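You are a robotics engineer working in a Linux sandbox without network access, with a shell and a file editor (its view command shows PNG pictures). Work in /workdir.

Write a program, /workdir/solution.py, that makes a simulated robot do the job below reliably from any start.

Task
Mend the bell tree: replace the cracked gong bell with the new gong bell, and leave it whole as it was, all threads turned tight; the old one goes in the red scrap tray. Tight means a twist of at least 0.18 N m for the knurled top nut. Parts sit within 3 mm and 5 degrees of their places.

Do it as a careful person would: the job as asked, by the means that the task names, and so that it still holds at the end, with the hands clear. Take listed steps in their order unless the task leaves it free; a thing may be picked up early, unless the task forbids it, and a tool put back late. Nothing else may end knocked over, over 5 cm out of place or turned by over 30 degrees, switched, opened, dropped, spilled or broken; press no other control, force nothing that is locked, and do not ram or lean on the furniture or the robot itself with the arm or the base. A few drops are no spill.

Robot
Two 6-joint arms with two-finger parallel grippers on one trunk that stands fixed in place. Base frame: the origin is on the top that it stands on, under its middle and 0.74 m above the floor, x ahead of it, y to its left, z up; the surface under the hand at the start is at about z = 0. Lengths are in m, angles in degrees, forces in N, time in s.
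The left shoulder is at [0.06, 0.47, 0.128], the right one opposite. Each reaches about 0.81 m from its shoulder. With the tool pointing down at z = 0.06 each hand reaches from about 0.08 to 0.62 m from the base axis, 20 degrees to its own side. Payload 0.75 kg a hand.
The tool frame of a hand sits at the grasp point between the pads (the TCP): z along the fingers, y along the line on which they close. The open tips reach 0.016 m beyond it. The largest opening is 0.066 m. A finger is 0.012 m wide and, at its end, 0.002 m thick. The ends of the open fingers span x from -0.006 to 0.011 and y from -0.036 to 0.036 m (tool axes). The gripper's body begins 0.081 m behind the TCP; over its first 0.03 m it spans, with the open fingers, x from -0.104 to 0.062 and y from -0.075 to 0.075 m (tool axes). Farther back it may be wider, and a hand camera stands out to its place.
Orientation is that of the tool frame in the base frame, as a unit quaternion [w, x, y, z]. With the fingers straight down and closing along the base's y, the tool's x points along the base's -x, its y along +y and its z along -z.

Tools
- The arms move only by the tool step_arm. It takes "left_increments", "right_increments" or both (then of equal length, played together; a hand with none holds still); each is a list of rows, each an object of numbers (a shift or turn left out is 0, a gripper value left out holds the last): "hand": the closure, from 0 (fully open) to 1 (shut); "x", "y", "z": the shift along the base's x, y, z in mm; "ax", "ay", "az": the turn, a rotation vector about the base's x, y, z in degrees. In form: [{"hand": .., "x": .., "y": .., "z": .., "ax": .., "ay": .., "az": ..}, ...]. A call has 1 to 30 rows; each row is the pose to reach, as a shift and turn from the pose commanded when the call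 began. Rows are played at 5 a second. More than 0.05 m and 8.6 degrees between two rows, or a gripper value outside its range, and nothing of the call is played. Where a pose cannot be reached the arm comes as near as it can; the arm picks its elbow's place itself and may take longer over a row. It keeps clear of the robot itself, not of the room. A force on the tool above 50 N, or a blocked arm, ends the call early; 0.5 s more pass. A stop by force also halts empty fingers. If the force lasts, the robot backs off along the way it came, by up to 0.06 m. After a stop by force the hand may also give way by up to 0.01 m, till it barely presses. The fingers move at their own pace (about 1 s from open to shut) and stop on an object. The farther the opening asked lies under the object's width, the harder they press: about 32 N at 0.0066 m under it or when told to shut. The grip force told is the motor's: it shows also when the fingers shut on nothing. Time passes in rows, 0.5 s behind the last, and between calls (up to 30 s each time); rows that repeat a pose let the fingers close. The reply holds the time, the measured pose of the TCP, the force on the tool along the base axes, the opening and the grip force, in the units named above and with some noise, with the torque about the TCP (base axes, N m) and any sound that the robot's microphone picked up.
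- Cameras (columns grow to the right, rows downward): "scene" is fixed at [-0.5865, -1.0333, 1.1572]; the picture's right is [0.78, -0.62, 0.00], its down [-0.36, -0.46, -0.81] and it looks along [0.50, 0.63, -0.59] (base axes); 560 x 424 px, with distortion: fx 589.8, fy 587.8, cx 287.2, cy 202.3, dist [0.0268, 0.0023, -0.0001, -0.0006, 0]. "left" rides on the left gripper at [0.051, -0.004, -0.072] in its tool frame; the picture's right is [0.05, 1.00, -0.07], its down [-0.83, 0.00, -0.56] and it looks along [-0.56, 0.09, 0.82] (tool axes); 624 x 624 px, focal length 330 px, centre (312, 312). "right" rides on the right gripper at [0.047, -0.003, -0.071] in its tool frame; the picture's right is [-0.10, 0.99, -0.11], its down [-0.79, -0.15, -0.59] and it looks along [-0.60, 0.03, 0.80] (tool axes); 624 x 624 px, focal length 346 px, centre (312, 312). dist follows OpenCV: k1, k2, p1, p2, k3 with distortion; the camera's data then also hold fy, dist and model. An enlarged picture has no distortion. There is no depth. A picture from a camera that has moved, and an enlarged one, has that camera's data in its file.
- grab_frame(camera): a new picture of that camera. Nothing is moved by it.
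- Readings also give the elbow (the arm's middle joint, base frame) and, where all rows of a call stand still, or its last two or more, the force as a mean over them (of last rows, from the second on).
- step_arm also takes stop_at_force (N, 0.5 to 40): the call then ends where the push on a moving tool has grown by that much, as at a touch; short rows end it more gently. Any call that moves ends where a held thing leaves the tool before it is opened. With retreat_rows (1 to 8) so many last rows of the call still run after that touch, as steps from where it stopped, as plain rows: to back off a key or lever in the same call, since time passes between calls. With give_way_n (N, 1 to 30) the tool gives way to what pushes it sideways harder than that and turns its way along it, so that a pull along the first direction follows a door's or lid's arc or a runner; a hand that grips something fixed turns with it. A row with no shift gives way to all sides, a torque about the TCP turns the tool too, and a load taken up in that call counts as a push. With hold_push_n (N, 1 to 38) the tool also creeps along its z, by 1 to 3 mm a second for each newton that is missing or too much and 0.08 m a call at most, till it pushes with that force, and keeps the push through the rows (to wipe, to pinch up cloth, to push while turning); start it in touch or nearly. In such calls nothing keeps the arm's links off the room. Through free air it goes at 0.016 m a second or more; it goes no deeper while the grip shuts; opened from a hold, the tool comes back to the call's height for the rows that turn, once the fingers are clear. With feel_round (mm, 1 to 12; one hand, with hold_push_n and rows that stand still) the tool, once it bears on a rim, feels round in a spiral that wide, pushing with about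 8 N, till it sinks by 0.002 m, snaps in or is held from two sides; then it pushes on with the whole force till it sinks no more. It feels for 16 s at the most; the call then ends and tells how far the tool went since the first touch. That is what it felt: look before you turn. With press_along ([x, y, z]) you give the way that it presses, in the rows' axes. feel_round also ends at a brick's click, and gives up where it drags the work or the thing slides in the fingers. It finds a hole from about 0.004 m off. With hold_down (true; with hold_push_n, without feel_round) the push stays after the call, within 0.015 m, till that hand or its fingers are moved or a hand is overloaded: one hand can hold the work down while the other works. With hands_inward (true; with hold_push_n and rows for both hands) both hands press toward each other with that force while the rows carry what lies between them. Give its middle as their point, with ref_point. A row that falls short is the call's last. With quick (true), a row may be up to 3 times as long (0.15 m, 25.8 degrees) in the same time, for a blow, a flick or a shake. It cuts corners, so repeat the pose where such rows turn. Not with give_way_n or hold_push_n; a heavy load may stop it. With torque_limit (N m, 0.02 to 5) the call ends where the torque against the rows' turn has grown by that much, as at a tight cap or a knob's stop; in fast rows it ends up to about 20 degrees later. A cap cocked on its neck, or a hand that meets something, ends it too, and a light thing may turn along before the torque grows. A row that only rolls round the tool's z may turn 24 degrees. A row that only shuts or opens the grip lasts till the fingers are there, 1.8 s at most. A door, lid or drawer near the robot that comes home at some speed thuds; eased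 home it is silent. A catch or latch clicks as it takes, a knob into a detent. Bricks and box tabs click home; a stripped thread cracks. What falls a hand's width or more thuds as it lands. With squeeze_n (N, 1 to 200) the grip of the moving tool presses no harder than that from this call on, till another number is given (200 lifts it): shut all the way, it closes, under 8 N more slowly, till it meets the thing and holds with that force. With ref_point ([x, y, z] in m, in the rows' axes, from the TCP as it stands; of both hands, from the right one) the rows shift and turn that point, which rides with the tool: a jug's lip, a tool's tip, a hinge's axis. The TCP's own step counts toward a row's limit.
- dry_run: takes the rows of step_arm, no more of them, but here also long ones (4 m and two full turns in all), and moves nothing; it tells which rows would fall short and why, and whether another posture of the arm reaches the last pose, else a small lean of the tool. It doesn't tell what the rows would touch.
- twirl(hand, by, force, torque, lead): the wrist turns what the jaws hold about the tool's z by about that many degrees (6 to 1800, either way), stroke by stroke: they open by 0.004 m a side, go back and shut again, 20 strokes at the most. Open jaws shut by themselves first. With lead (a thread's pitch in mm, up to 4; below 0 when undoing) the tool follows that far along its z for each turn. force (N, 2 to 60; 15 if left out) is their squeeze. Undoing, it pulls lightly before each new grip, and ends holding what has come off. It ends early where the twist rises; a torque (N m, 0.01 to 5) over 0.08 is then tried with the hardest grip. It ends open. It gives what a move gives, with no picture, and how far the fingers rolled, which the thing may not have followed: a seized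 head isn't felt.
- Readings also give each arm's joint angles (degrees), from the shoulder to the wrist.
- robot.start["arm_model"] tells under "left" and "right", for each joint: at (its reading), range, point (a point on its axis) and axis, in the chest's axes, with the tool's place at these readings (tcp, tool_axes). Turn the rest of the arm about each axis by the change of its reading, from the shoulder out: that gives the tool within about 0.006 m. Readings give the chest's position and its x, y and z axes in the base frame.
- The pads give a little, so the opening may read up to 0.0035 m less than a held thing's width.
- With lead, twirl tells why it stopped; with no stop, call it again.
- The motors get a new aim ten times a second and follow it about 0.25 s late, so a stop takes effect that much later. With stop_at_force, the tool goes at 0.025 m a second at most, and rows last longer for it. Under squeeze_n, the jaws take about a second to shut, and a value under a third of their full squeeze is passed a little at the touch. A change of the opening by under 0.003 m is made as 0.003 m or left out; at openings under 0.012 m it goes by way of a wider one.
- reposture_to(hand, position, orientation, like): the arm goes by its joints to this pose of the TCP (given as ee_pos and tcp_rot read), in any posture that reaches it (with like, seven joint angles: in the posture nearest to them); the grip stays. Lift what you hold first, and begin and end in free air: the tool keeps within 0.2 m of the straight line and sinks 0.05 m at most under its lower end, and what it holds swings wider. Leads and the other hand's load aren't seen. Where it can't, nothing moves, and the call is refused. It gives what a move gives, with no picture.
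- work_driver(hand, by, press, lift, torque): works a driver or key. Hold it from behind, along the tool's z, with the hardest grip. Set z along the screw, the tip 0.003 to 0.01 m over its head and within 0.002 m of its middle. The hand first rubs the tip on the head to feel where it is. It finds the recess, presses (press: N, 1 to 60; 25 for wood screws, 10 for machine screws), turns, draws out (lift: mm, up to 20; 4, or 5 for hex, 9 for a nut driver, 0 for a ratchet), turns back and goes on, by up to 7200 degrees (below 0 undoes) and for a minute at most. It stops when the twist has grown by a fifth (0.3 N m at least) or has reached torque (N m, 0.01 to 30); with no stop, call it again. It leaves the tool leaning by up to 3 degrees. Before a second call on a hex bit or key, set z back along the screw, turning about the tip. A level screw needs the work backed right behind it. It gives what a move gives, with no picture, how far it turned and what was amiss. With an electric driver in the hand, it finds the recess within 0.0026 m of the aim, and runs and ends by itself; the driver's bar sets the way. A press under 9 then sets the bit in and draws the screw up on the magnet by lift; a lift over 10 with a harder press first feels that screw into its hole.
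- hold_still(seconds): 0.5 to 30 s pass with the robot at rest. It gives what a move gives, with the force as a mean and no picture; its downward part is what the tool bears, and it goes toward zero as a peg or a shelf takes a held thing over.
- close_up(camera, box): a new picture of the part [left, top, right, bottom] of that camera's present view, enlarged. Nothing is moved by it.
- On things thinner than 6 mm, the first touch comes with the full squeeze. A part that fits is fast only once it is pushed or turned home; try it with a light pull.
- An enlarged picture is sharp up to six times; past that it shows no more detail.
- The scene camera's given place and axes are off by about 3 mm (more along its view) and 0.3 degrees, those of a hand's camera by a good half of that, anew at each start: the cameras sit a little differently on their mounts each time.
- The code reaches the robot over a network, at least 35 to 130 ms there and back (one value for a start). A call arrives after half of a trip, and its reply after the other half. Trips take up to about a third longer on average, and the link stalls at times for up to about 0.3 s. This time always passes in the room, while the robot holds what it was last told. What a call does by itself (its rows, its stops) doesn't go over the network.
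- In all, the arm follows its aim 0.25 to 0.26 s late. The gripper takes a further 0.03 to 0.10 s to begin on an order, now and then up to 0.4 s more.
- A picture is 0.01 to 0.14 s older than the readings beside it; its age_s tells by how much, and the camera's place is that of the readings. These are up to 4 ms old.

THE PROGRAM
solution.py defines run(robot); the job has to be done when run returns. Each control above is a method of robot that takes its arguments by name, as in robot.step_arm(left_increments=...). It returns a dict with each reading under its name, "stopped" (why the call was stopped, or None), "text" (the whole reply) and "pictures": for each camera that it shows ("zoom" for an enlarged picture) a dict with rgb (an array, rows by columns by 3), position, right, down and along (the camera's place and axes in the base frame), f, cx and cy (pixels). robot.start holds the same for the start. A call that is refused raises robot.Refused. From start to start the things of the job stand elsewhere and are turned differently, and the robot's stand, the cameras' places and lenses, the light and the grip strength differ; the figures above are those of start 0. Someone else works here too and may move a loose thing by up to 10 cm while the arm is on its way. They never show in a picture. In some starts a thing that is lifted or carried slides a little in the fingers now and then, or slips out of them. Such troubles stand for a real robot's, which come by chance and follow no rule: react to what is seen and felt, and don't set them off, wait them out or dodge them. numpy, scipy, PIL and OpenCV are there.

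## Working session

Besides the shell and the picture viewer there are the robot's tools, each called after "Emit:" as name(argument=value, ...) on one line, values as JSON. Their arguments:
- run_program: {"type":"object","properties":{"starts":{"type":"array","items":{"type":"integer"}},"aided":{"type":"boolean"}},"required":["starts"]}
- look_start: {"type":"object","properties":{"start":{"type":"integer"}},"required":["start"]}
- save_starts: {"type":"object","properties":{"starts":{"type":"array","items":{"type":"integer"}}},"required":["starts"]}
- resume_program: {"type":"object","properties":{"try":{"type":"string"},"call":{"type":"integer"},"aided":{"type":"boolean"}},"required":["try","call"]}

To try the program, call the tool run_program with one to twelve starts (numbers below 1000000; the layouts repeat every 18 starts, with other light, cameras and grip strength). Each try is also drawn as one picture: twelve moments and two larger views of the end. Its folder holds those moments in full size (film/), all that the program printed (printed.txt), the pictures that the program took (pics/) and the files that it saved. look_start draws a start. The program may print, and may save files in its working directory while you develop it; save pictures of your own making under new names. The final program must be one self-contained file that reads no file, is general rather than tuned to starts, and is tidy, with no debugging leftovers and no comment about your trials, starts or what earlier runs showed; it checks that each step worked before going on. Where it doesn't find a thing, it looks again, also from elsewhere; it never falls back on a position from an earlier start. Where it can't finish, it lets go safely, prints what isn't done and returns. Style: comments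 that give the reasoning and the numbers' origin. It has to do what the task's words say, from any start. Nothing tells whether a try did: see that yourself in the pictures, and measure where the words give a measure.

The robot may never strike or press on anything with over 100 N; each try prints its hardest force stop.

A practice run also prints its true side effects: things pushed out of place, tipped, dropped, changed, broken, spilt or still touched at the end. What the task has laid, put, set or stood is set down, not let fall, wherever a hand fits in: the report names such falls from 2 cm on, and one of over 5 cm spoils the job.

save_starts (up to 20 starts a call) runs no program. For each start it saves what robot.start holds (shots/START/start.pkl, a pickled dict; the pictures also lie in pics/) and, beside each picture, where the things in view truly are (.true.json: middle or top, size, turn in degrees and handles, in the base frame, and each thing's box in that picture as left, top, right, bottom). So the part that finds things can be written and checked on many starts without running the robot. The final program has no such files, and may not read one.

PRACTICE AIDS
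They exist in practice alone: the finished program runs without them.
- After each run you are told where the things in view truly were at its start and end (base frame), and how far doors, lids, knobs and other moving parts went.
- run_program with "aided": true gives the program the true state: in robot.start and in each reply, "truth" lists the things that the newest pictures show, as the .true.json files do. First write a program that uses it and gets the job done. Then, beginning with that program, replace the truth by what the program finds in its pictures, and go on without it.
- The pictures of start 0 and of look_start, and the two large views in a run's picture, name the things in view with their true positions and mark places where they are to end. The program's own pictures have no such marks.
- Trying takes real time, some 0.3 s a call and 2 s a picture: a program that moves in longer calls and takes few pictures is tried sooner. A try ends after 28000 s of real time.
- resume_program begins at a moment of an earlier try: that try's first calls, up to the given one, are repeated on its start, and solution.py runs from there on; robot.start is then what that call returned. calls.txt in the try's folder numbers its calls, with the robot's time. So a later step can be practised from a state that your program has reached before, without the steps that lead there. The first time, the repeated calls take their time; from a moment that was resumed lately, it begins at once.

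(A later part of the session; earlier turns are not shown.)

```bash
cd /workdir && sed -n 1,420p dev/core.py
```

```text
"""Mends the bell tree: nut off, upper bells off, cracked bell to the red tray, new bell on, all back, nut tight.

Every part is a turned shape, so one picture gives its place and lean once its outline is laid on the picture's edges.
The joint readings are some degrees off, so each arm first calibrates itself on the tree, which is known to stand
upright. A bell's bore clears the rod by less than 1 mm, so the held part and the tree are measured in one picture
just before they meet, which cancels what error is left. Lengths are in m unless marked as mm.
"""
import copy

import cv2
import numpy as np
from scipy.interpolate import PchipInterpolator
from scipy.optimize import least_squares
from scipy.spatial.transform import Rotation

MM = 0.001
UP = np.array([0.0, 0.0, 1.0])
norm = np.linalg.norm


class Trouble(Exception):
    """A step did not work and cannot be put right."""


class Missed(Trouble):
    """A part is not where it should be. It has to be looked for and taken anew."""


def unit(v):
    return v / norm(v, axis=-1, keepdims=True)


def flat(v):
    """Length as seen from above."""
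    return norm(np.asarray(v)[..., :2], axis=-1)


def turn(rotvec):
    return cv2.Rodrigues(np.asarray(rotvec, float))[0]


def turn_between(a, b):
    """Rotation vector (base axes) that takes orientation a to orientation b."""
    return Rotation.from_matrix(b @ a.T).as_rotvec()


def axes_about(axis):
    """Any orthonormal frame whose z is the given axis."""
    x = unit(np.cross([0, 1, 0] if abs(axis[1]) < 0.9 else [0, 0, 1], axis))
    return np.c_[x, np.cross(axis, x), axis]


def ring(r, z, angle):
    return np.stack(np.broadcast_arrays(r * np.cos(angle), r * np.sin(angle), z), -1)


# ---------------------------------------------------------------------------------------------------------- Shapes
# An outline is a profile of (radius, height) pairs and a list of the circles that show as lines on it. All are in
# mm, traced from hand camera pictures of a tree of middle size. The size of the tree at hand is measured as a factor.

EDGE, GROOVE = 0, 1
NUT = ([(12.65, 0), (12.65, 13.4), (7.8, 15.5), (5.95, 18.4), (8.8, 23.2), (8.8, 27.1), (3.9, 33), (1.45, 38.7)],
       [(12.65, 0, EDGE), (12.65, 13.4, EDGE), (1.45, 38.7, EDGE)])
FOOT = ([(61.2, 0), (62.7, 3.2), (62.7, 13), (61.2, 16.3), (52, 18), (49.1, 23)], [])
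ROD = ([(3.9, 20), (3.9, 187.3), (2.85, 189)], [(2.85, 189, EDGE)])
# Heights over the table: the rod's tip, and the nut's underside when it is right down and when it leaves the thread.
ROD_TIP, NUT_DOWN, NUT_FREE = 189 * MM, 179 * MM, 186.4 * MM
# The height on the tree that a picture fixes best, whatever the error in its lean: the middle of the bells.
WAIST = 120 * MM


def bell(size):
    """Outline of a bell, from the largest (0) to the smallest (4). They differ only in how far the dome flares."""
    hub, flare = 9.7, 43.3 - 5.78 * size
    dome = [(1, 0), (0.981, 5), (0.901, 9), (0.767, 13), (0.598, 16), (0.383, 18.5), (0, 21.1)]
    dome = PchipInterpolator(range(7), dome)(np.linspace(0, 6, 13)) * [flare, 1] + [hub, 0]
    return (np.r_[dome, [(hub, 33.4), (9.4, 33.8)]],
            [(hub + flare, 0, EDGE), (9.4, 33.8, EDGE), (4.35, 33.8, EDGE),
             (hub + 0.986 * flare, 3.8, GROOVE), (hub + 0.935 * flare, 7.46, GROOVE)])


class Shape:
    """Outlines stacked on one axis, given as pairs of outline and height."""

    def __init__(self, stack):
        profiles = [np.array(profile) * MM + [0, z] for (profile, _), z in stack]
        self.circles = [(r * MM, h * MM + z, kind) for (_, circles), z in stack for r, h, kind in circles]
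        ends = np.ravel([profile[[0, -1], 1] for profile in profiles])
        self.top = ends.max()
        self.z = np.unique(np.r_[np.arange(ends.min(), self.top, 1.5 * MM), ends])
        self.r = np.max([np.interp(self.z, profile[:, 1], profile[:, 0], 0, 0) for profile in profiles], axis=0)
        # The skin as rows of radius, height and slope of the normal. A corner counts with every slope it spans.
        skin = []
        for profile in profiles:
            sides = np.diff(profile, axis=0)
            slopes = np.arctan2(-sides[:, 0], sides[:, 1])
            for corner, side, slope, following in zip(profile, sides, slopes, np.r_[slopes[1:], slopes[-1]]):
                skin += [(*(corner + t * side), slope) for t in np.linspace(0, 1, int(norm(side) / (0.3 * MM)) + 2)]
                skin += [(*(corner + side), angle) for angle in np.arange(slope, following, 0.004)]
        self.skin = np.array(skin)

    def contour(self, eye, step):
        """Points of the lines that show from `eye`, about `step` apart, with their tangents and kinds."""
        # The silhouette runs where the line of sight is square to the skin's normal.
        r, z, slope = self.skin.T
        cosine = (r - np.tan(slope) * (eye[2] - z)) / max(flat(eye), 1e-6)
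        grazed = np.abs(cosine) < 1
        angle = np.arctan2(eye[1], eye[0]) + np.outer([1, -1], np.arccos(cosine[grazed])).ravel()
        r, z, slope = np.tile(self.skin[grazed], (2, 1)).T
        points, normals = ring(r, z, angle), ring(np.cos(slope), np.sin(slope), angle)
        keep = np.unique(np.round(points / step), axis=0, return_index=True)[1]
        lines = [(points[keep], np.cross(normals, eye - points)[keep], np.full(len(keep), EDGE))]
        for r, z, kind in self.circles:
            angle = np.linspace(0, 2 * np.pi, max(8, int(2 * np.pi * r / step)), endpoint=False)
            lines.append((ring(r, z, angle), ring(1, 0, angle + np.pi / 2), np.full(len(angle), kind)))
        points, tangents, kinds = map(np.concatenate, zip(*lines))
        shown = ~self.hides(points, eye)
        return points[shown], unit(tangents[shown]), kinds[shown]

    def hides(self, points, eye):
        """For each point, whether the line from it to the eye passes through the shape."""
        t = (self.z - points[:, 2:]) / (eye[2] - points[:, 2:] + 1e-9)
        x, y = (points[:, [i]] + t * (eye[i] - points[:, [i]]) for i in (0, 1))
        return ((t > 1e-4) & (t < 1) & (np.hypot(x, y) < self.r - 0.3 * MM)).any(1)


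class Body:
    """A shape at a place: the middle of its underside, its axis and its size.

    After a fit, `match` is the share of its outline that lies on clear edges and `shown` the share that is in view.
    """

    def __init__(self, shape, origin, axis=UP, scale=1.0):
        self.shape, self.origin, self.axis = shape, np.array(origin, float), np.array(axis, float)
        self.scale, self.match, self.shown = scale, 0.0, 0.0

    def moved(self, p, R=np.eye(3)):
        return Body(self.shape, p + R @ self.origin, R @ self.axis, self.scale)

    def seen_from(self, p, R):
        """The body in the frame that has this pose."""
        return self.moved(-R.T @ p, R.T)

    def hull(self, margin=0.0):
        r, z = self.shape.r[:, None] * self.scale + margin, self.shape.z[:, None] * self.scale
        return self.origin + ring(r, z, np.arange(32) * np.pi / 16).reshape(-1, 3) @ axes_about(self.axis).T

    def at(self, height):
        return self.origin + self.axis * self.scale * height

    def footing(self):
        """The point of the ground under a part, whether it stands or lies: below its thick end, at its lowest level."""
        return np.r_[self.at(7 * MM)[:2], self.hull()[:, 2].min()]

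    def stands(self):
        return self.axis[2] > 0.9


# -------------------------------------------------------------------------------------------------------- Pictures

OPENING = 0.066
# Corners of a finger as its own camera sees it, in tool axes with y counted from the pad's face: a point up the outer
# edge, the three corners of the tip, and a point up the pad's far edge. Triangulated from pictures at several openings.
FINGER = MM * np.array([[13.12, 10.29, -3.29], [9.14, 1.42, 16.71], [9.14, -0.1, 16.71], [-0.62, -0.24, 16.46],
                        [-9.69, 2.29, -8.54]])
# The middle of the pads' last centimetre, which is what holds a bell's hub.
PAD = MM * np.array([3.5, 0, 11.5])


class View:
    """A hand camera's picture, with the camera's place `c`, its axes `R` and a mask of the pixels that count."""

    def __init__(self, picture):
        self.c = np.array(picture['position'], float)
        self.R = Rotation.from_matrix([picture['right'], picture['down'], picture['along']]).as_matrix()
        self.f = picture['f']
        self.mid = np.array([picture['cx'], picture['cy']]) - 0.5
        self.rgb = cv2.GaussianBlur(np.array(picture['rgb'], 'f4'), (0, 0), 0.7)
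        self.free = np.pad(np.ones(np.array(self.rgb.shape[:2]) - 8, 'u1'), 4)
        self.q = self.clarity = None

    def px(self, points):
        d = (points - self.c) @ self.R.T
        return self.mid + self.f * d[..., :2] / np.maximum(d[..., 2:], 1e-3)

    def ray(self, uv):
        return unit(np.r_[(np.asarray(uv, float) - self.mid) / self.f, 1] @ self.R)

    def on_level(self, uv, z):
        d = self.ray(uv)
        return self.c + d * (z - self.c[2]) / min(d[2], -1e-3)

    def sample(self, uv, image=None):
        uv = uv.astype('f4')
        return cv2.remap(self.rgb if image is None else image, uv[..., 0], uv[..., 1], cv2.INTER_LINEAR,
                         borderMode=cv2.BORDER_REPLICATE)

    def shows(self, uv):
        uv = np.clip(np.round(uv), 0, np.array(self.free.shape[::-1]) - 1).astype(int)
        return self.free[uv[..., 1], uv[..., 0]] > 0

    def colours(self):
        """The picture relative to the grey of the table, which takes out the camera's cast and exposure."""
        rgb = cv2.GaussianBlur(self.rgb, (0, 0), 1.2) + 1
        pixels = rgb[self.free > 0][::7]
        grey = pixels[(np.ptp(pixels, axis=1) < 0.3 * pixels.max(1)) & (pixels.max(1) > 50)]
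        return rgb / np.median(grey if len(grey) > 100 else pixels, axis=0)

    def unshaded(self):
        """The view with all pixels equally bright, so that shadows and grooves make no edges."""
        view = copy.copy(self)
        view.rgb = 500 * (self.rgb + 5) / (self.rgb + 5).sum(2, keepdims=True)
        return view

    def blank(self, points):
        cv2.fillPoly(self.free, [np.round(self.px(points)).astype('i4')], 0)

    def without(self, *bodies):
        view = copy.copy(self)
        view.free = self.free.copy()
        for body in bodies:
            outline = np.clip(np.round(self.px(body.hull(1.5 * MM))), -9999, 9999).astype('i4')
            cv2.fillConvexPoly(view.free, cv2.convexHull(outline), 0)
        return view


def edges(view, body, reach):
    """Looks for the body's outline in a picture, about `reach` pixels to either side of where it is expected.

    For a point every 5 pixels it gives the way across the line, how far along that the edge is, and how clear.
    """
    F = axes_about(body.axis)
    eye = F.T @ (view.c - body.origin) / body.scale
    step = max(0.4 * MM, 5 * norm(eye - UP * body.shape.top * 0.7) / view.f)
    points, tangents, kinds = body.shape.contour(eye, step)
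    points = body.origin + body.scale * points @ F.T
    seen = view.shows(view.px(points))
    if seen.sum() < 10:
        return None
    points, tangents, kinds = points[seen], tangents[seen], kinds[seen]
    uv = view.px(points)
    along = unit(view.px(points + 1e-4 * tangents @ F.T) - uv)
    across = along[:, ::-1] * [-1, 1]
    k = np.arange(-np.ceil(2 * reach) - 2, np.ceil(2 * reach) + 2.1, 0.5)
    line = uv[:, None] + k[:, None] * across[:, None]
    rgb = np.mean([view.sample(line + a * along[:, None]) for a in (-2, -1, 0, 1, 2)], axis=0)
    # An edge is a step in colour over 2 pixels, a groove a dark line 4 pixels wide. Both count against the brightness.
    grey = rgb.sum(2)
    groove = np.maximum(0, np.minimum(grey[:, 8:], grey[:, :-8]) - grey[:, 4:-4])
    g = np.where(kinds[:, None] == GROOVE, groove, norm(rgb[:, 6:-2] - rgb[:, 2:-6], axis=2))
    g /= rgb.mean((1, 2))[:, None] + 20
    k, before, here, after = k[5:-5], g[:, :-2], g[:, 1:-1], g[:, 2:]
    # A contrast of 0.15 stands well above the grain and counts as half clear.
    clear = ((here >= after) & (here > before)) * here ** 2 / (here ** 2 + 0.15 ** 2)
    best = np.arange(len(uv)), (clear * (1 + here) * np.exp(-0.5 * (k / reach) ** 2)).argmax(1)
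    vertex = (after - before)[best] / ((2 * here - before - after)[best] + 1e-9)
    return dict(points=points, kinds=kinds, uv=uv, across=across, gap=k[best[1]] + 0.25 * np.clip(vertex, -1, 1),
                clear=clear[best], shown=seen.mean())


# Reaches in pixels for the rounds of a fit: the coarse ones catch the outline, the fine ones settle it.
COARSE, FINE = (12, 9, 6, 4), (3, 2, 1.5, 1.2)
FIXED = 1e-5


def fit(view, body, reaches, shift, lean, pivot):
    """Moves a body until its outline lies on the picture's edges.

    `shift` and `lean` (radians) tell how far off the given place may be; it leans about the height `pivot`.
    """
    prior = np.r_[np.broadcast_to(shift, 3), lean, lean]
    F = axes_about(body.axis)
    x = np.zeros(5)
    now = body.moved(0)
    for reach in reaches:
        found = edges(view, now, reach)
        if not found:
            return body.moved(0)
        points, gap = found['points'], found['gap']
        lever = points - now.at(pivot)
        motions = [*np.eye(3), np.cross(F[:, 1], lever), np.cross(-F[:, 0], lever)]
        A = np.array([((view.px(points + 1e-5 * m) - found['uv']) * found['across']).sum(1) for m in motions]).T / 1e-5
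        dx = np.zeros(5)
        # Edges that do not agree with the rest lose their weight. Neighbours err alike, so four count as one.
        for width in np.geomspace(reach, max(0.5, reach / 4), 5):
            w = found['clear'] / (1 + ((gap - A @ dx) / width) ** 2) ** 2 / 4
            dx = np.linalg.solve((A.T * w) @ A + np.diag(prior ** -2.0), (A.T * w) @ gap - x / prior ** 2)
        x += dx
        axis = unit(body.axis + F[:, :2] @ x[3:])
        now = Body(body.shape, body.at(pivot) + x[:3] - axis * body.scale * pivot, axis, body.scale)
        now.match = float(np.mean(found['clear'] * np.exp(-0.5 * (1.5 * (gap - A @ dx) / reach) ** 2)))
        now.shown = found['shown']
    return now


def best_of(bodies):
    return max(bodies, key=lambda body: body.match, default=None)


def best_fit(view, guesses, **freedom):
    """The best fit from any of the guesses. Each is also caught by colour alone, in case a shadow draws it off."""
    return best_of(fit(view, fit(first, guess, COARSE, **freedom), FINE, **freedom)
                   for first in (view, view.unshaded()) for guess in guesses)


def slide(view, body, span):
    """Slides the body's outline over the picture, up to `span` pixels each way, to where most edges run along it."""
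    found = edges(view, body, 1)
    if not found:
        return body
    image = cv2.GaussianBlur(np.log(view.rgb + 20), (0, 0), 1.0)
    gx, gy = cv2.Sobel(image, cv2.CV_32F, 1, 0) / 4, cv2.Sobel(image, cv2.CV_32F, 0, 1) / 4
    total = (gx ** 2 + gy ** 2).sum(2) + 0.1 ** 2
    ways = np.round(np.arctan2(*found['across'].T[::-1]) / (np.pi / 8)).astype(int) % 8
    size = 2 * span + 1
    score = np.zeros((size, size), 'f4')
    for way in range(8):
        agree = ((gx * np.cos(way * np.pi / 8) + gy * np.sin(way * np.pi / 8)) ** 2).sum(2) / total
        agree = cv2.GaussianBlur(cv2.dilate((agree ** 3 * view.free).astype('f4'), np.ones((3, 3))), (0, 0), 1.5)
        agree = np.pad(agree, span, constant_values=0.05)
        for u, v in np.round(found['uv'][(ways == way) & (found['kinds'] == EDGE)]).astype(int):
            score += agree[v:v + size, u:u + size]
    v, u = np.unravel_index(score.argmax(), score.shape)
    centre = found['uv'].mean(0)
    Q = turn(np.cross(view.ray(centre), view.ray(centre + [u - span, v - span])))
    return body.moved(view.c - Q @ view.c, Q)


def tints(rgb):
    """Hue (degrees), saturation and brightness."""
    return cv2.cvtColor(rgb.astype('f4'), cv2.COLOR_RGB2HSV).transpose(2, 0, 1)


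def disc(radius):
    return cv2.getStructuringElement(cv2.MORPH_ELLIPSE, (2 * int(radius) + 1,) * 2)


def brass_patches(view, radius):
    """Middles of the patches with the hue of brass (about 50 degrees) and at least this radius, largest first."""
    hue, saturation, value = tints(view.colours())
    brass = ((hue > 28) & (hue < 70) & (saturation > 0.35) & (value > 0.15)).astype('u1') * view.free
    brass = cv2.morphologyEx(brass, cv2.MORPH_CLOSE, disc(radius / 2 + 1))
    _, _, stats, centres = cv2.connectedComponentsWithStats(cv2.morphologyEx(brass, cv2.MORPH_OPEN, disc(radius)))
    return [centres[i + 1] for i in np.argsort(-stats[1:, cv2.CC_STAT_AREA])]


class Plan:
    """The table seen from above: each cell's ground, by the vote of the pictures that show it."""

    CELL = 3 * MM
    BARE, RED, GREEN, COLOURED = range(4)

    def __init__(self, views, tree):
        # It spans all that the hands reach, on a level halfway between the table and the trays' floors.
        x, y = np.arange(-0.1, 0.6, self.CELL), np.arange(-0.6, 0.6, self.CELL)
        self.places = np.stack(np.meshgrid(x, y, tree.origin[2] + 3 * MM, indexing='ij'), -1)[:, :, 0]
        self.votes = sum(self.flatten(view, [tree]) for view in views)

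    def flatten(self, view, standing):
        uv = view.px(self.places)
        hue, saturation, value = tints(view.sample(uv, view.colours()))
        # Bare table is grey and even. Its speckles and soft shadows stay under a step of 14 percent.
        step = cv2.morphologyEx(np.log(value + 0.05), cv2.MORPH_GRADIENT, disc(1))
        bare = (saturation < 0.2) & (value > 0.35) & (cv2.dilate(step, disc(1)) < 0.14)
        red = ((hue > 320) | (hue < 16)) & (saturation > 0.3)
        green = (hue > 100) & (hue < 200) & (saturation > 0.2)
        # From lower than 30 degrees, things hide too much of the ground behind them.
        seen = view.without(*standing).shows(uv) & (unit(self.places - view.c)[..., 2] < -0.5)
        return np.where(np.dstack([bare, red, green, saturation > 0.3]), 1, -1) * seen[..., None]

    def renew(self, view, standing, spot, radius):
        """Takes in a new picture of the ground round a spot. The hand's shadow lies on it, so only colour counts."""
        votes = self.flatten(view, standing)
        votes[..., self.BARE] = np.minimum(self.votes[..., self.BARE], -votes[..., self.COLOURED])
        fresh = (votes[..., self.RED] != 0) & (self.distance(spot) < radius)
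        self.votes[fresh] = votes[fresh]

    def distance(self, spot):
        return flat(self.places - spot)

    def room(self, ground):
        """For each cell, how far the ground of this kind reaches all round it."""
        mask = cv2.medianBlur((self.votes[..., ground] > 0).astype('u1'), 3)
        return cv2.distanceTransform(np.pad(mask, 1), cv2.DIST_L2, 5)[1:-1, 1:-1] * self.CELL

    def room_at(self, ground, spot):
        return self.room(ground).flat[self.distance(spot).argmin()]

    def is_tray(self, spot):
        return self.room_at(self.RED, spot) + self.room_at(self.GREEN, spot) > 0

    def best(self, merit):
        return self.places[np.unravel_index(merit.argmax(), merit.shape)].copy()


# ------------------------------------------------------------------------------------------------------------ Arms

# Of the seven joint readings, the third is a dummy.
JOINTS = [0, 1, 3, 4, 5, 6]
# The joints are springs with friction. From how the joint readings trail their aims: the give per N m, and how far the
# aim stands from the pose that the rows count from.
SOFTNESS = np.radians([1.3, 0.46, 0.52, 2.0, 0.95, 4.0])
SAG = np.radians([0, 0.5, -0.6, 0, 1.2, 0])
# Friction alone shows as up to 5 N in the upward force reading, so more than this is a touch.
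TOUCH = 8
# Spread of the errors that the calibration allows for: the six joint readings (the wrist has most of the stated 2 to
# 6 degrees), then the camera's turn and shift on its bracket.
ERRORS = np.r_[np.radians([1.5, 0.4, 0.4, 3, 3, 2, 0.15, 0.15, 0.15]), [0.3 * MM] * 3]
# A sighting that is off by more than this many times its own scatter has been fitted to the wrong edges.
MISFIT = 6


class Arm:
    """One arm and its camera. Poses (p, R) are where the tool truly is, as far as the calibration tells."""

    def __init__(self, robot, side):
        self.robot, self.side = robot, side
        model = robot.start['arm_model'][side]
        chest = np.array(robot.start['chest position'])
        # The arms are mirrored. Here the last joint of both counts clockwise from behind, the way that tightens.
```

```bash
cd /workdir && sed -n 420,720p dev/core.py
```

```text
        # The arms are mirrored. Here the last joint of both counts clockwise from behind, the way that tightens.
        self.signs = np.r_[np.ones(5), np.sign(np.dot(model['axis'][-1], model['tool_axes'][2]))]
        self.rest = np.radians(model['at'])[JOINTS] * self.signs
        self.limits = np.radians(model['range'])[JOINTS]
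        self.points = np.array(model['point'])[JOINTS] + chest
        self.axes = unit(np.array(model['axis'])[JOINTS]) * self.signs[:, None]
        self.tcp = np.array(model['tcp']) + chest
        self.tool = Rotation.from_matrix(np.array(model['tool_axes']).T).as_matrix()
        self.shoulder = self.points[1]
        self.offsets = np.zeros(6)  # true joint angles less their readings
        self.lead = np.zeros(6)  # the motors' aim less the readings
        self.held = None  # the part in the fingers, as a body in the tool frame
        self.sightings = []  # views of the tree, each with the tree as a body in the camera's frame
        self.clarity = 0.5  # the match that the tree gives in this camera, which goes by its sharpness and light
        self.take(robot.start)
        view = View(robot.start['pictures'][side])
        self.mount, self.mount_axes = self.tool.T @ (view.c - self.tcp), view.R @ self.tool
        self.eye = self.finger_eye = self.find_fingers(view)
        self.camera_axes = self.mount_axes

    def find_fingers(self, view):
        """The camera's place in the tool frame, from where the edges of the dark, open fingers show."""
        points, along = [], []
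        for a, b, count in zip(FINGER, FINGER[1:], (16, 2, 8, 16)):
            points += [a + (b - a) * (i + 1) / (count + 1) + [0, OPENING / 2, 0] for i in range(count)]
            along += [unit(b - a)] * count
        points, along = np.r_[points, np.multiply(points, [1, -1, 1])], np.r_[along, np.multiply(along, [-1, 1, -1])]
        view.c, view.R = self.mount, self.mount_axes
        stiffness = (2 * MM) ** -2  # the given place is good to about 2 mm
        for reach in (16, 12, 8, 5, 3, 2):
            uv = view.px(points)
            outward = unit(view.px(points + 1e-4 * along) - uv)[:, ::-1] * [-1, 1]
            k = np.arange(-2 * reach, 2 * reach + 0.1, 0.5)
            grey = view.sample(uv[:, None] + k[:, None] * outward[:, None]).mean(2)
            rise, k = grey[:, 2:] - grey[:, :-2], k[1:-1]
            best = (rise / (grey[:, :-2] + 10) * np.exp(-0.5 * (k / reach) ** 2)).argmax(1)
            near = np.maximum(rise, 0) ** 2 * (np.abs(k - k[best, None]) < 2.6) + 1e-9
            gap, steep = (near * k).sum(1) / near.sum(1), near.max(1)
            A = np.array([((view.px(points - 1e-5 * e) - uv) * outward).sum(1) for e in np.eye(3)]).T / 1e-5
            dx = np.zeros(3)
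            for width in (reach, reach / 2, reach / 3):
                w = steep / (steep + 25) / (1 + ((gap - A @ dx) / width) ** 2) ** 2
                dx = np.linalg.solve((A.T * w) @ A + stiffness * np.eye(3),
                                     (A.T * w) @ gap - stiffness * (view.c - self.mount))
            view.c = view.c + dx
        return view.c

    # Where the arm is

    def chain(self, q):
        """The tool's pose at these joint angles, and each joint's place and axis."""
        R, t, points, axes = np.eye(3), np.zeros(3), [], []
        for point, axis, angle in zip(self.points, self.axes, q - self.rest):
            points.append(R @ point + t)
            axes.append(R @ axis)
            R = R @ turn(axis * angle)
            t = points[-1] - R @ point
        return R @ self.tcp + t, R @ self.tool, np.array(points), np.array(axes)

    def solve(self, p, R, q):
        """Joint readings near q at which the tool truly has this pose, and by how much they miss it."""
        for _ in range(60):
            p1, R1, points, axes = self.chain(q + self.offsets)
            error = np.r_[p - p1, 0.2 * turn_between(R1, R)]  # a turn counts at the hand's length
            if norm(error) < 1e-5:
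                break
            J = np.r_[np.cross(axes, p1 - points).T, 0.2 * axes.T]
            dq = np.linalg.solve(J.T @ J + 1e-5 * np.eye(6), J.T @ error)
            q = np.clip(q + dq / max(1, np.abs(dq).max() / 0.3), *self.limits.T)
        return q, norm(error)

    def take(self, reply):
        """Takes in a reply. Its joint angles, rounded to 0.1 degrees, are refined by the tool's and elbow's places."""
        self.reply = reply
        q = coarse = np.radians(self.read('joint angles'))[JOINTS] * self.signs
        R = Rotation.from_quat(np.roll(self.read('tcp_rot'), -1)).as_matrix()
        for _ in range(2):
            p1, R1, points, axes = self.chain(q)
            elbow = np.cross(axes, points[2] - points).T * [1, 1, 0, 0, 0, 0]
            A = np.r_[np.cross(axes, p1 - points).T / 1e-4, axes.T / 2e-3, elbow / 2e-4, np.eye(6) / 1e-3]
            b = np.r_[(self.read('ee_pos') - p1) / 1e-4, turn_between(R1, R) / 2e-3,
                      (self.read('elbow') - points[2]) / 2e-4, (coarse - q) / 1e-3]
            q = q + np.linalg.lstsq(A, b, rcond=None)[0]
        self.q = q

    def read(self, name):
        return np.array(self.reply[f'{self.side}_{name}'])

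    def pose(self, q=None):
        return self.chain((self.q if q is None else q) + self.offsets)[:2]

    def rolled(self):
        return np.degrees(self.q[5])

    def held_tilt(self):
        """The tilt of the hand at which the held part is upright."""
        return np.degrees(np.arctan2(*-self.held.axis[[0, 2]]))

    def force(self):
        return self.reply.get(f'{self.side}_mean force', self.read('ft_force'))

    def torques(self):
        """What the readings of force and torque come to in each joint."""
        _, _, points, axes = self.chain(self.q)
        return np.cross(axes, points[4] - points) @ self.force() + axes @ self.read('wrist_torque')

    def band(self, q):
        """Middle and half width of the band in which the motors' aim can lead the joints without moving them.

        The torques (N m) are what the readings show in free air. Those of the shoulder grow with its load.
        """
        out = flat(self.chain(q)[2][4] - self.shoulder)
        return -SOFTNESS * [0, 1.35 * out, 0.12, 0, 0, 0], SOFTNESS * [0.09, 3.5 * out, 0.78, 0.06, 0.2, 0.02]

    # Poses

    def facing(self, p, tilt=0.0, roll=0.0):
        """Tool orientation at p: camera toward the shoulder, fingers down and leaning away from it by `tilt`."""
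        azimuth = np.arctan2(*(p - self.shoulder)[1::-1])
        down = np.diag([-1.0, 1, -1])
        return turn(UP * azimuth) @ turn([0, -np.radians(tilt), 0]) @ down @ turn(UP * np.radians(roll))

    def tilt_for(self, *points, stretch=0.575):
        """Least tilt that keeps the wrist within `stretch` of the shoulder at these points, so the elbow stays bent."""
        length = norm(self.tcp - self.points[4])
        for tilt in range(60):
            if all(norm(p - length * self.facing(p, tilt)[:, 2] - self.shoulder) <= stretch for p in points):
                break
        return tilt

    def beside(self, p, back=0.0, side=0.0, up=0.0):
        """A point given as seen from the shoulder: short of p, to its left, above it."""
        out = unit((p - self.shoulder) * [1, 1, 0])
        return p - back * out + side * np.cross(UP, out) + up * UP

    def line(self, p, R, step=0.025, q=None):
        """Joint readings along the straight way to a pose, in steps that stay well within a row's limits."""
        q = self.q if q is None else q
        p0, R0 = self.pose(q)
        rotvec = turn_between(R0, R)
        count = int(np.ceil(max(norm(p - p0) / step, norm(rotvec) / np.radians(6), 1)))
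        path = []
        for t in np.arange(1, count + 1) / count:
            q, miss = self.solve(p0 + t * (p - p0), turn(t * rotvec) @ R0, q)
            if miss > 0.02:
                raise Trouble(f'the {self.side} arm cannot reach {np.round(p, 2)}')
            path.append(q)
        return path

    # Moving

    def rows(self, rows, **options):
        self.take(self.robot.step_arm(**{f'{self.side}_increments': rows}, **options))
        # The torques tell where the aim now stands. Beyond the friction band they grow three times as fast.
        middle, width = self.band(self.q)
        lead = -SOFTNESS * self.torques() - middle
        self.lead = middle + lead / 3 + np.clip(lead, -width, width) * 2 / 3
        if self.held and self.read('gripper_width') < 0.012:  # no part is thinner than 18 mm where it is held
            self.held = None
            raise Missed('a part left the fingers')
        return self.reply

    def aim(self, aims, opening=None):
        """Plays joint aims as rows, in as many calls as it takes. False if a call was stopped."""
        last = self.q + self.lead
        aims = [*np.linspace(last, aims[0], int(np.abs(aims[0] - last).sum() / np.radians(4)) + 2)[1:-1], *aims]
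        for batch in np.array_split(aims, (len(aims) + 22) // 23):  # 23 rows stay under half a turn
            p0, R0 = self.chain(last - SAG)[:2]
            rows = []
            for last in batch:
                p, R = self.chain(last - SAG)[:2]
                row = np.r_[(p - p0) / MM, np.degrees(turn_between(R0, R))]
                rows.append(dict(zip(('x', 'y', 'z', 'ax', 'ay', 'az'), row.tolist())))
            if opening is not None:
                rows[0]['hand'] = 1 - opening / OPENING
            if self.rows(rows)['stopped']:
                return False
        return True

    def play(self, path, wait=2, opening=None):
        """Takes the joints along a path. Each aim runs ahead by the joint's friction, so that the joint arrives."""
        aims, last, way = [], self.q, np.zeros(6)
        for q in path:
            way = np.clip(way + (q - last) / np.radians(0.02), -1, 1)
            middle, width = self.band(q)
            aims.append(q + middle + way * width)
            last = q
        if self.aim(aims + aims[-1:] * wait, opening):
            # A joint that has moved, on purpose or not, rests at its band's edge. That is surer than the torques.
            dragged = np.sign(self.q - last) * (np.abs(self.q - last) > np.radians([0.04, 0.04, 0.06, 0.1, 0.06, 0.2]))
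            self.lead = middle + np.where(way == 0, dragged, way) * width

    def move(self, p, R=None, step=0.025, **options):
        self.play(self.line(p, self.pose()[1] if R is None else R, step), **options)

    def settle(self, p, R, point, across):
        """Corrects the pose until this point of the tool is within `across` of its place, and 1 mm in height.

        A move of all joints scatters by half a millimetre, so the last of it is left to the base and the wrist,
        which have the least friction. The demands ease with each try.
        """
        for slack in np.linspace(1, 2, 12):
            p1, R1, points, axes = self.chain(self.q + self.offsets)
            if self.force()[2] > TOUCH:  # the fingertips stand on something: stay above it
                p = np.r_[p[:2], max(p[2], p1[2] + 1.5 * MM)]
            error = p + R @ point - p1 - R1 @ point
            levers = np.cross(axes, p1 + R1 @ point - points)[[0, 4], :2]
            dq = np.linalg.pinv(levers.T, 0.1) @ error[:2]
            dq *= np.abs(dq) * norm(levers, axis=1) > across * slack
            if abs(error[2]) > MM * slack or norm(turn_between(R1, R) - axes[4] * dq[1]) > np.radians(0.7) * slack:
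                self.move(p, R)
            elif dq.any():
                self.play([self.q + [dq[0], 0, 0, 0, dq[1], 0]])
            else:
                return

    def roll(self, to=None, push=0.0, wait=2):
        """Rolls the hand about what it holds, to this angle of the last joint, and pushes down with this force.

        4 N from the side would tip the tree. So the push is shared out among the joints as a force, not a shift,
        and the held part is kept in its place by the base and the wrist, which have the least friction.
        """
        p, R, points, axes = self.chain(self.q + self.offsets)
        point = self.held.origin if self.held else np.zeros(3)
        levers = np.cross(axes, p + R @ point - points)
        first = self.q + self.band(self.q)[0] - push * SOFTNESS * levers[:, 2]
        by = 0 if to is None else np.radians(to) - self.q[5]
        aims = []
        for angle in np.linspace(0, by, int(abs(by) / np.radians(7.5)) + 2):
            base, wrist = np.linalg.solve(levers[[0, 4], :2].T, R[:2] @ (point - turn(UP * angle) @ point))
            aims.append(first + [base, 0, 0, 0, wrist, angle])
        self.aim(aims + aims[-1:] * wait)

    def grip(self, opening):
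        """Moves the fingers with the joints slack, so that the arm neither shoves a part nor springs off it."""
        self.play([self.q], wait=4, opening=opening)
        self.rows([{'hand': 1 - opening / OPENING}] * 3)
        return self.read('gripper_width')

    def let_go(self):
        """Opens to 45 mm, which leaves 10 mm on either side of the nut."""
        self.held = None
        self.play([self.q])
        self.grip(0.045)

    def rise_to(self, height):
        """Takes the open hand up, the first 12 mm slowly: a part that clings to a pad then slides off it unlifted."""
        p, R = self.pose()
        path = self.line(p + 12 * MM * UP, R, MM)
        self.play(path + self.line(np.r_[p[:2], height], R, 0.015, path[-1]))

    # The camera

    def look(self):
        """A new view, placed by the calibration, with the fingers masked out."""
        view = View(self.robot.grab_frame(camera=self.side)['pictures'][self.side])
        R = view.R.T @ self.mount_axes
        view.q = self.solve(view.c - R @ self.mount, R, self.q - self.offsets)[0] + self.offsets
        view.c, view.R, view.clarity = self.eye, self.camera_axes, self.clarity
        outer, *tip, inner = FINGER + [0, self.read('gripper_width') / 2, 0]
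        # The fingers' edges are drawn on beyond the picture's border, and the mask is 0.7 mm wider all round.
        knuckle, root = tip[0] + 1.6 * (outer - tip[0]), tip[2] + 2.6 * (inner - tip[2])
        outline = np.array([knuckle + [0, 0.1, 0], knuckle, *tip, root, root + [-0.03, 0.1, 0]])
        outline += 0.7 * MM * np.array([[1, 1, 1, 1, -1, -1, 0], [0, 0, 0, -1, -1, -1, 0], [0, 0, 1, 1, 1, 0, 0]]).T
        for mirror in (1, -1):
            view.blank(outline * [1, mirror, 1])
        return self.place(view)

    def place(self, view):
        p, R = self.pose(view.q)
        view.c, view.R = p + R @ self.eye, self.camera_axes @ R.T
        return view

    def correct(self, errors):
        """Applies a calibration. The camera turns about the pads, so that the fingers stay where they were seen."""
        Q = turn(errors[6:9])
        self.offsets = errors[:6]
        self.eye = PAD + Q @ (self.finger_eye - PAD) + errors[9:]
        self.camera_axes = self.mount_axes @ Q.T


def calibrate(arms, tree):
    """Corrects the arms so that all their sightings show one upright tree. Gives that tree and each sighting's misfit.

    A misfit counts in units of what one picture tells: 0.3 mm across, 0.7 mm in depth and 0.003 radians in lean.
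    """
    def misfit(x):
        rows = [[(x[3] - 1) / 0.04], x[4:]]
        for arm, errors in zip(arms, x[4:].reshape(-1, 12)):
            arm.correct(errors * ERRORS)
            for view, seen in arm.sightings:
                arm.place(view)
                waist = seen.at(WAIST) * x[3] / seen.scale
                off = view.R @ (x[:3] + x[3] * WAIST * UP - view.c) - waist
                rows += [off @ axes_about(unit(waist)) / MM / [0.3, 0.3, 0.7], (seen.axis @ view.R)[:2] / 0.003]
        return np.concatenate(rows)

    x = least_squares(misfit, np.r_[tree.origin[:2], 0, 1, np.zeros(12 * len(arms))], x_scale='jac').x
    x = least_squares(misfit, x, loss='soft_l1', f_scale=2, x_scale='jac').x
    return Body(tree.shape, x[:3], UP, x[3]), np.abs(misfit(x)[len(x) - 3:].reshape(-1, 5)).max(1)
```

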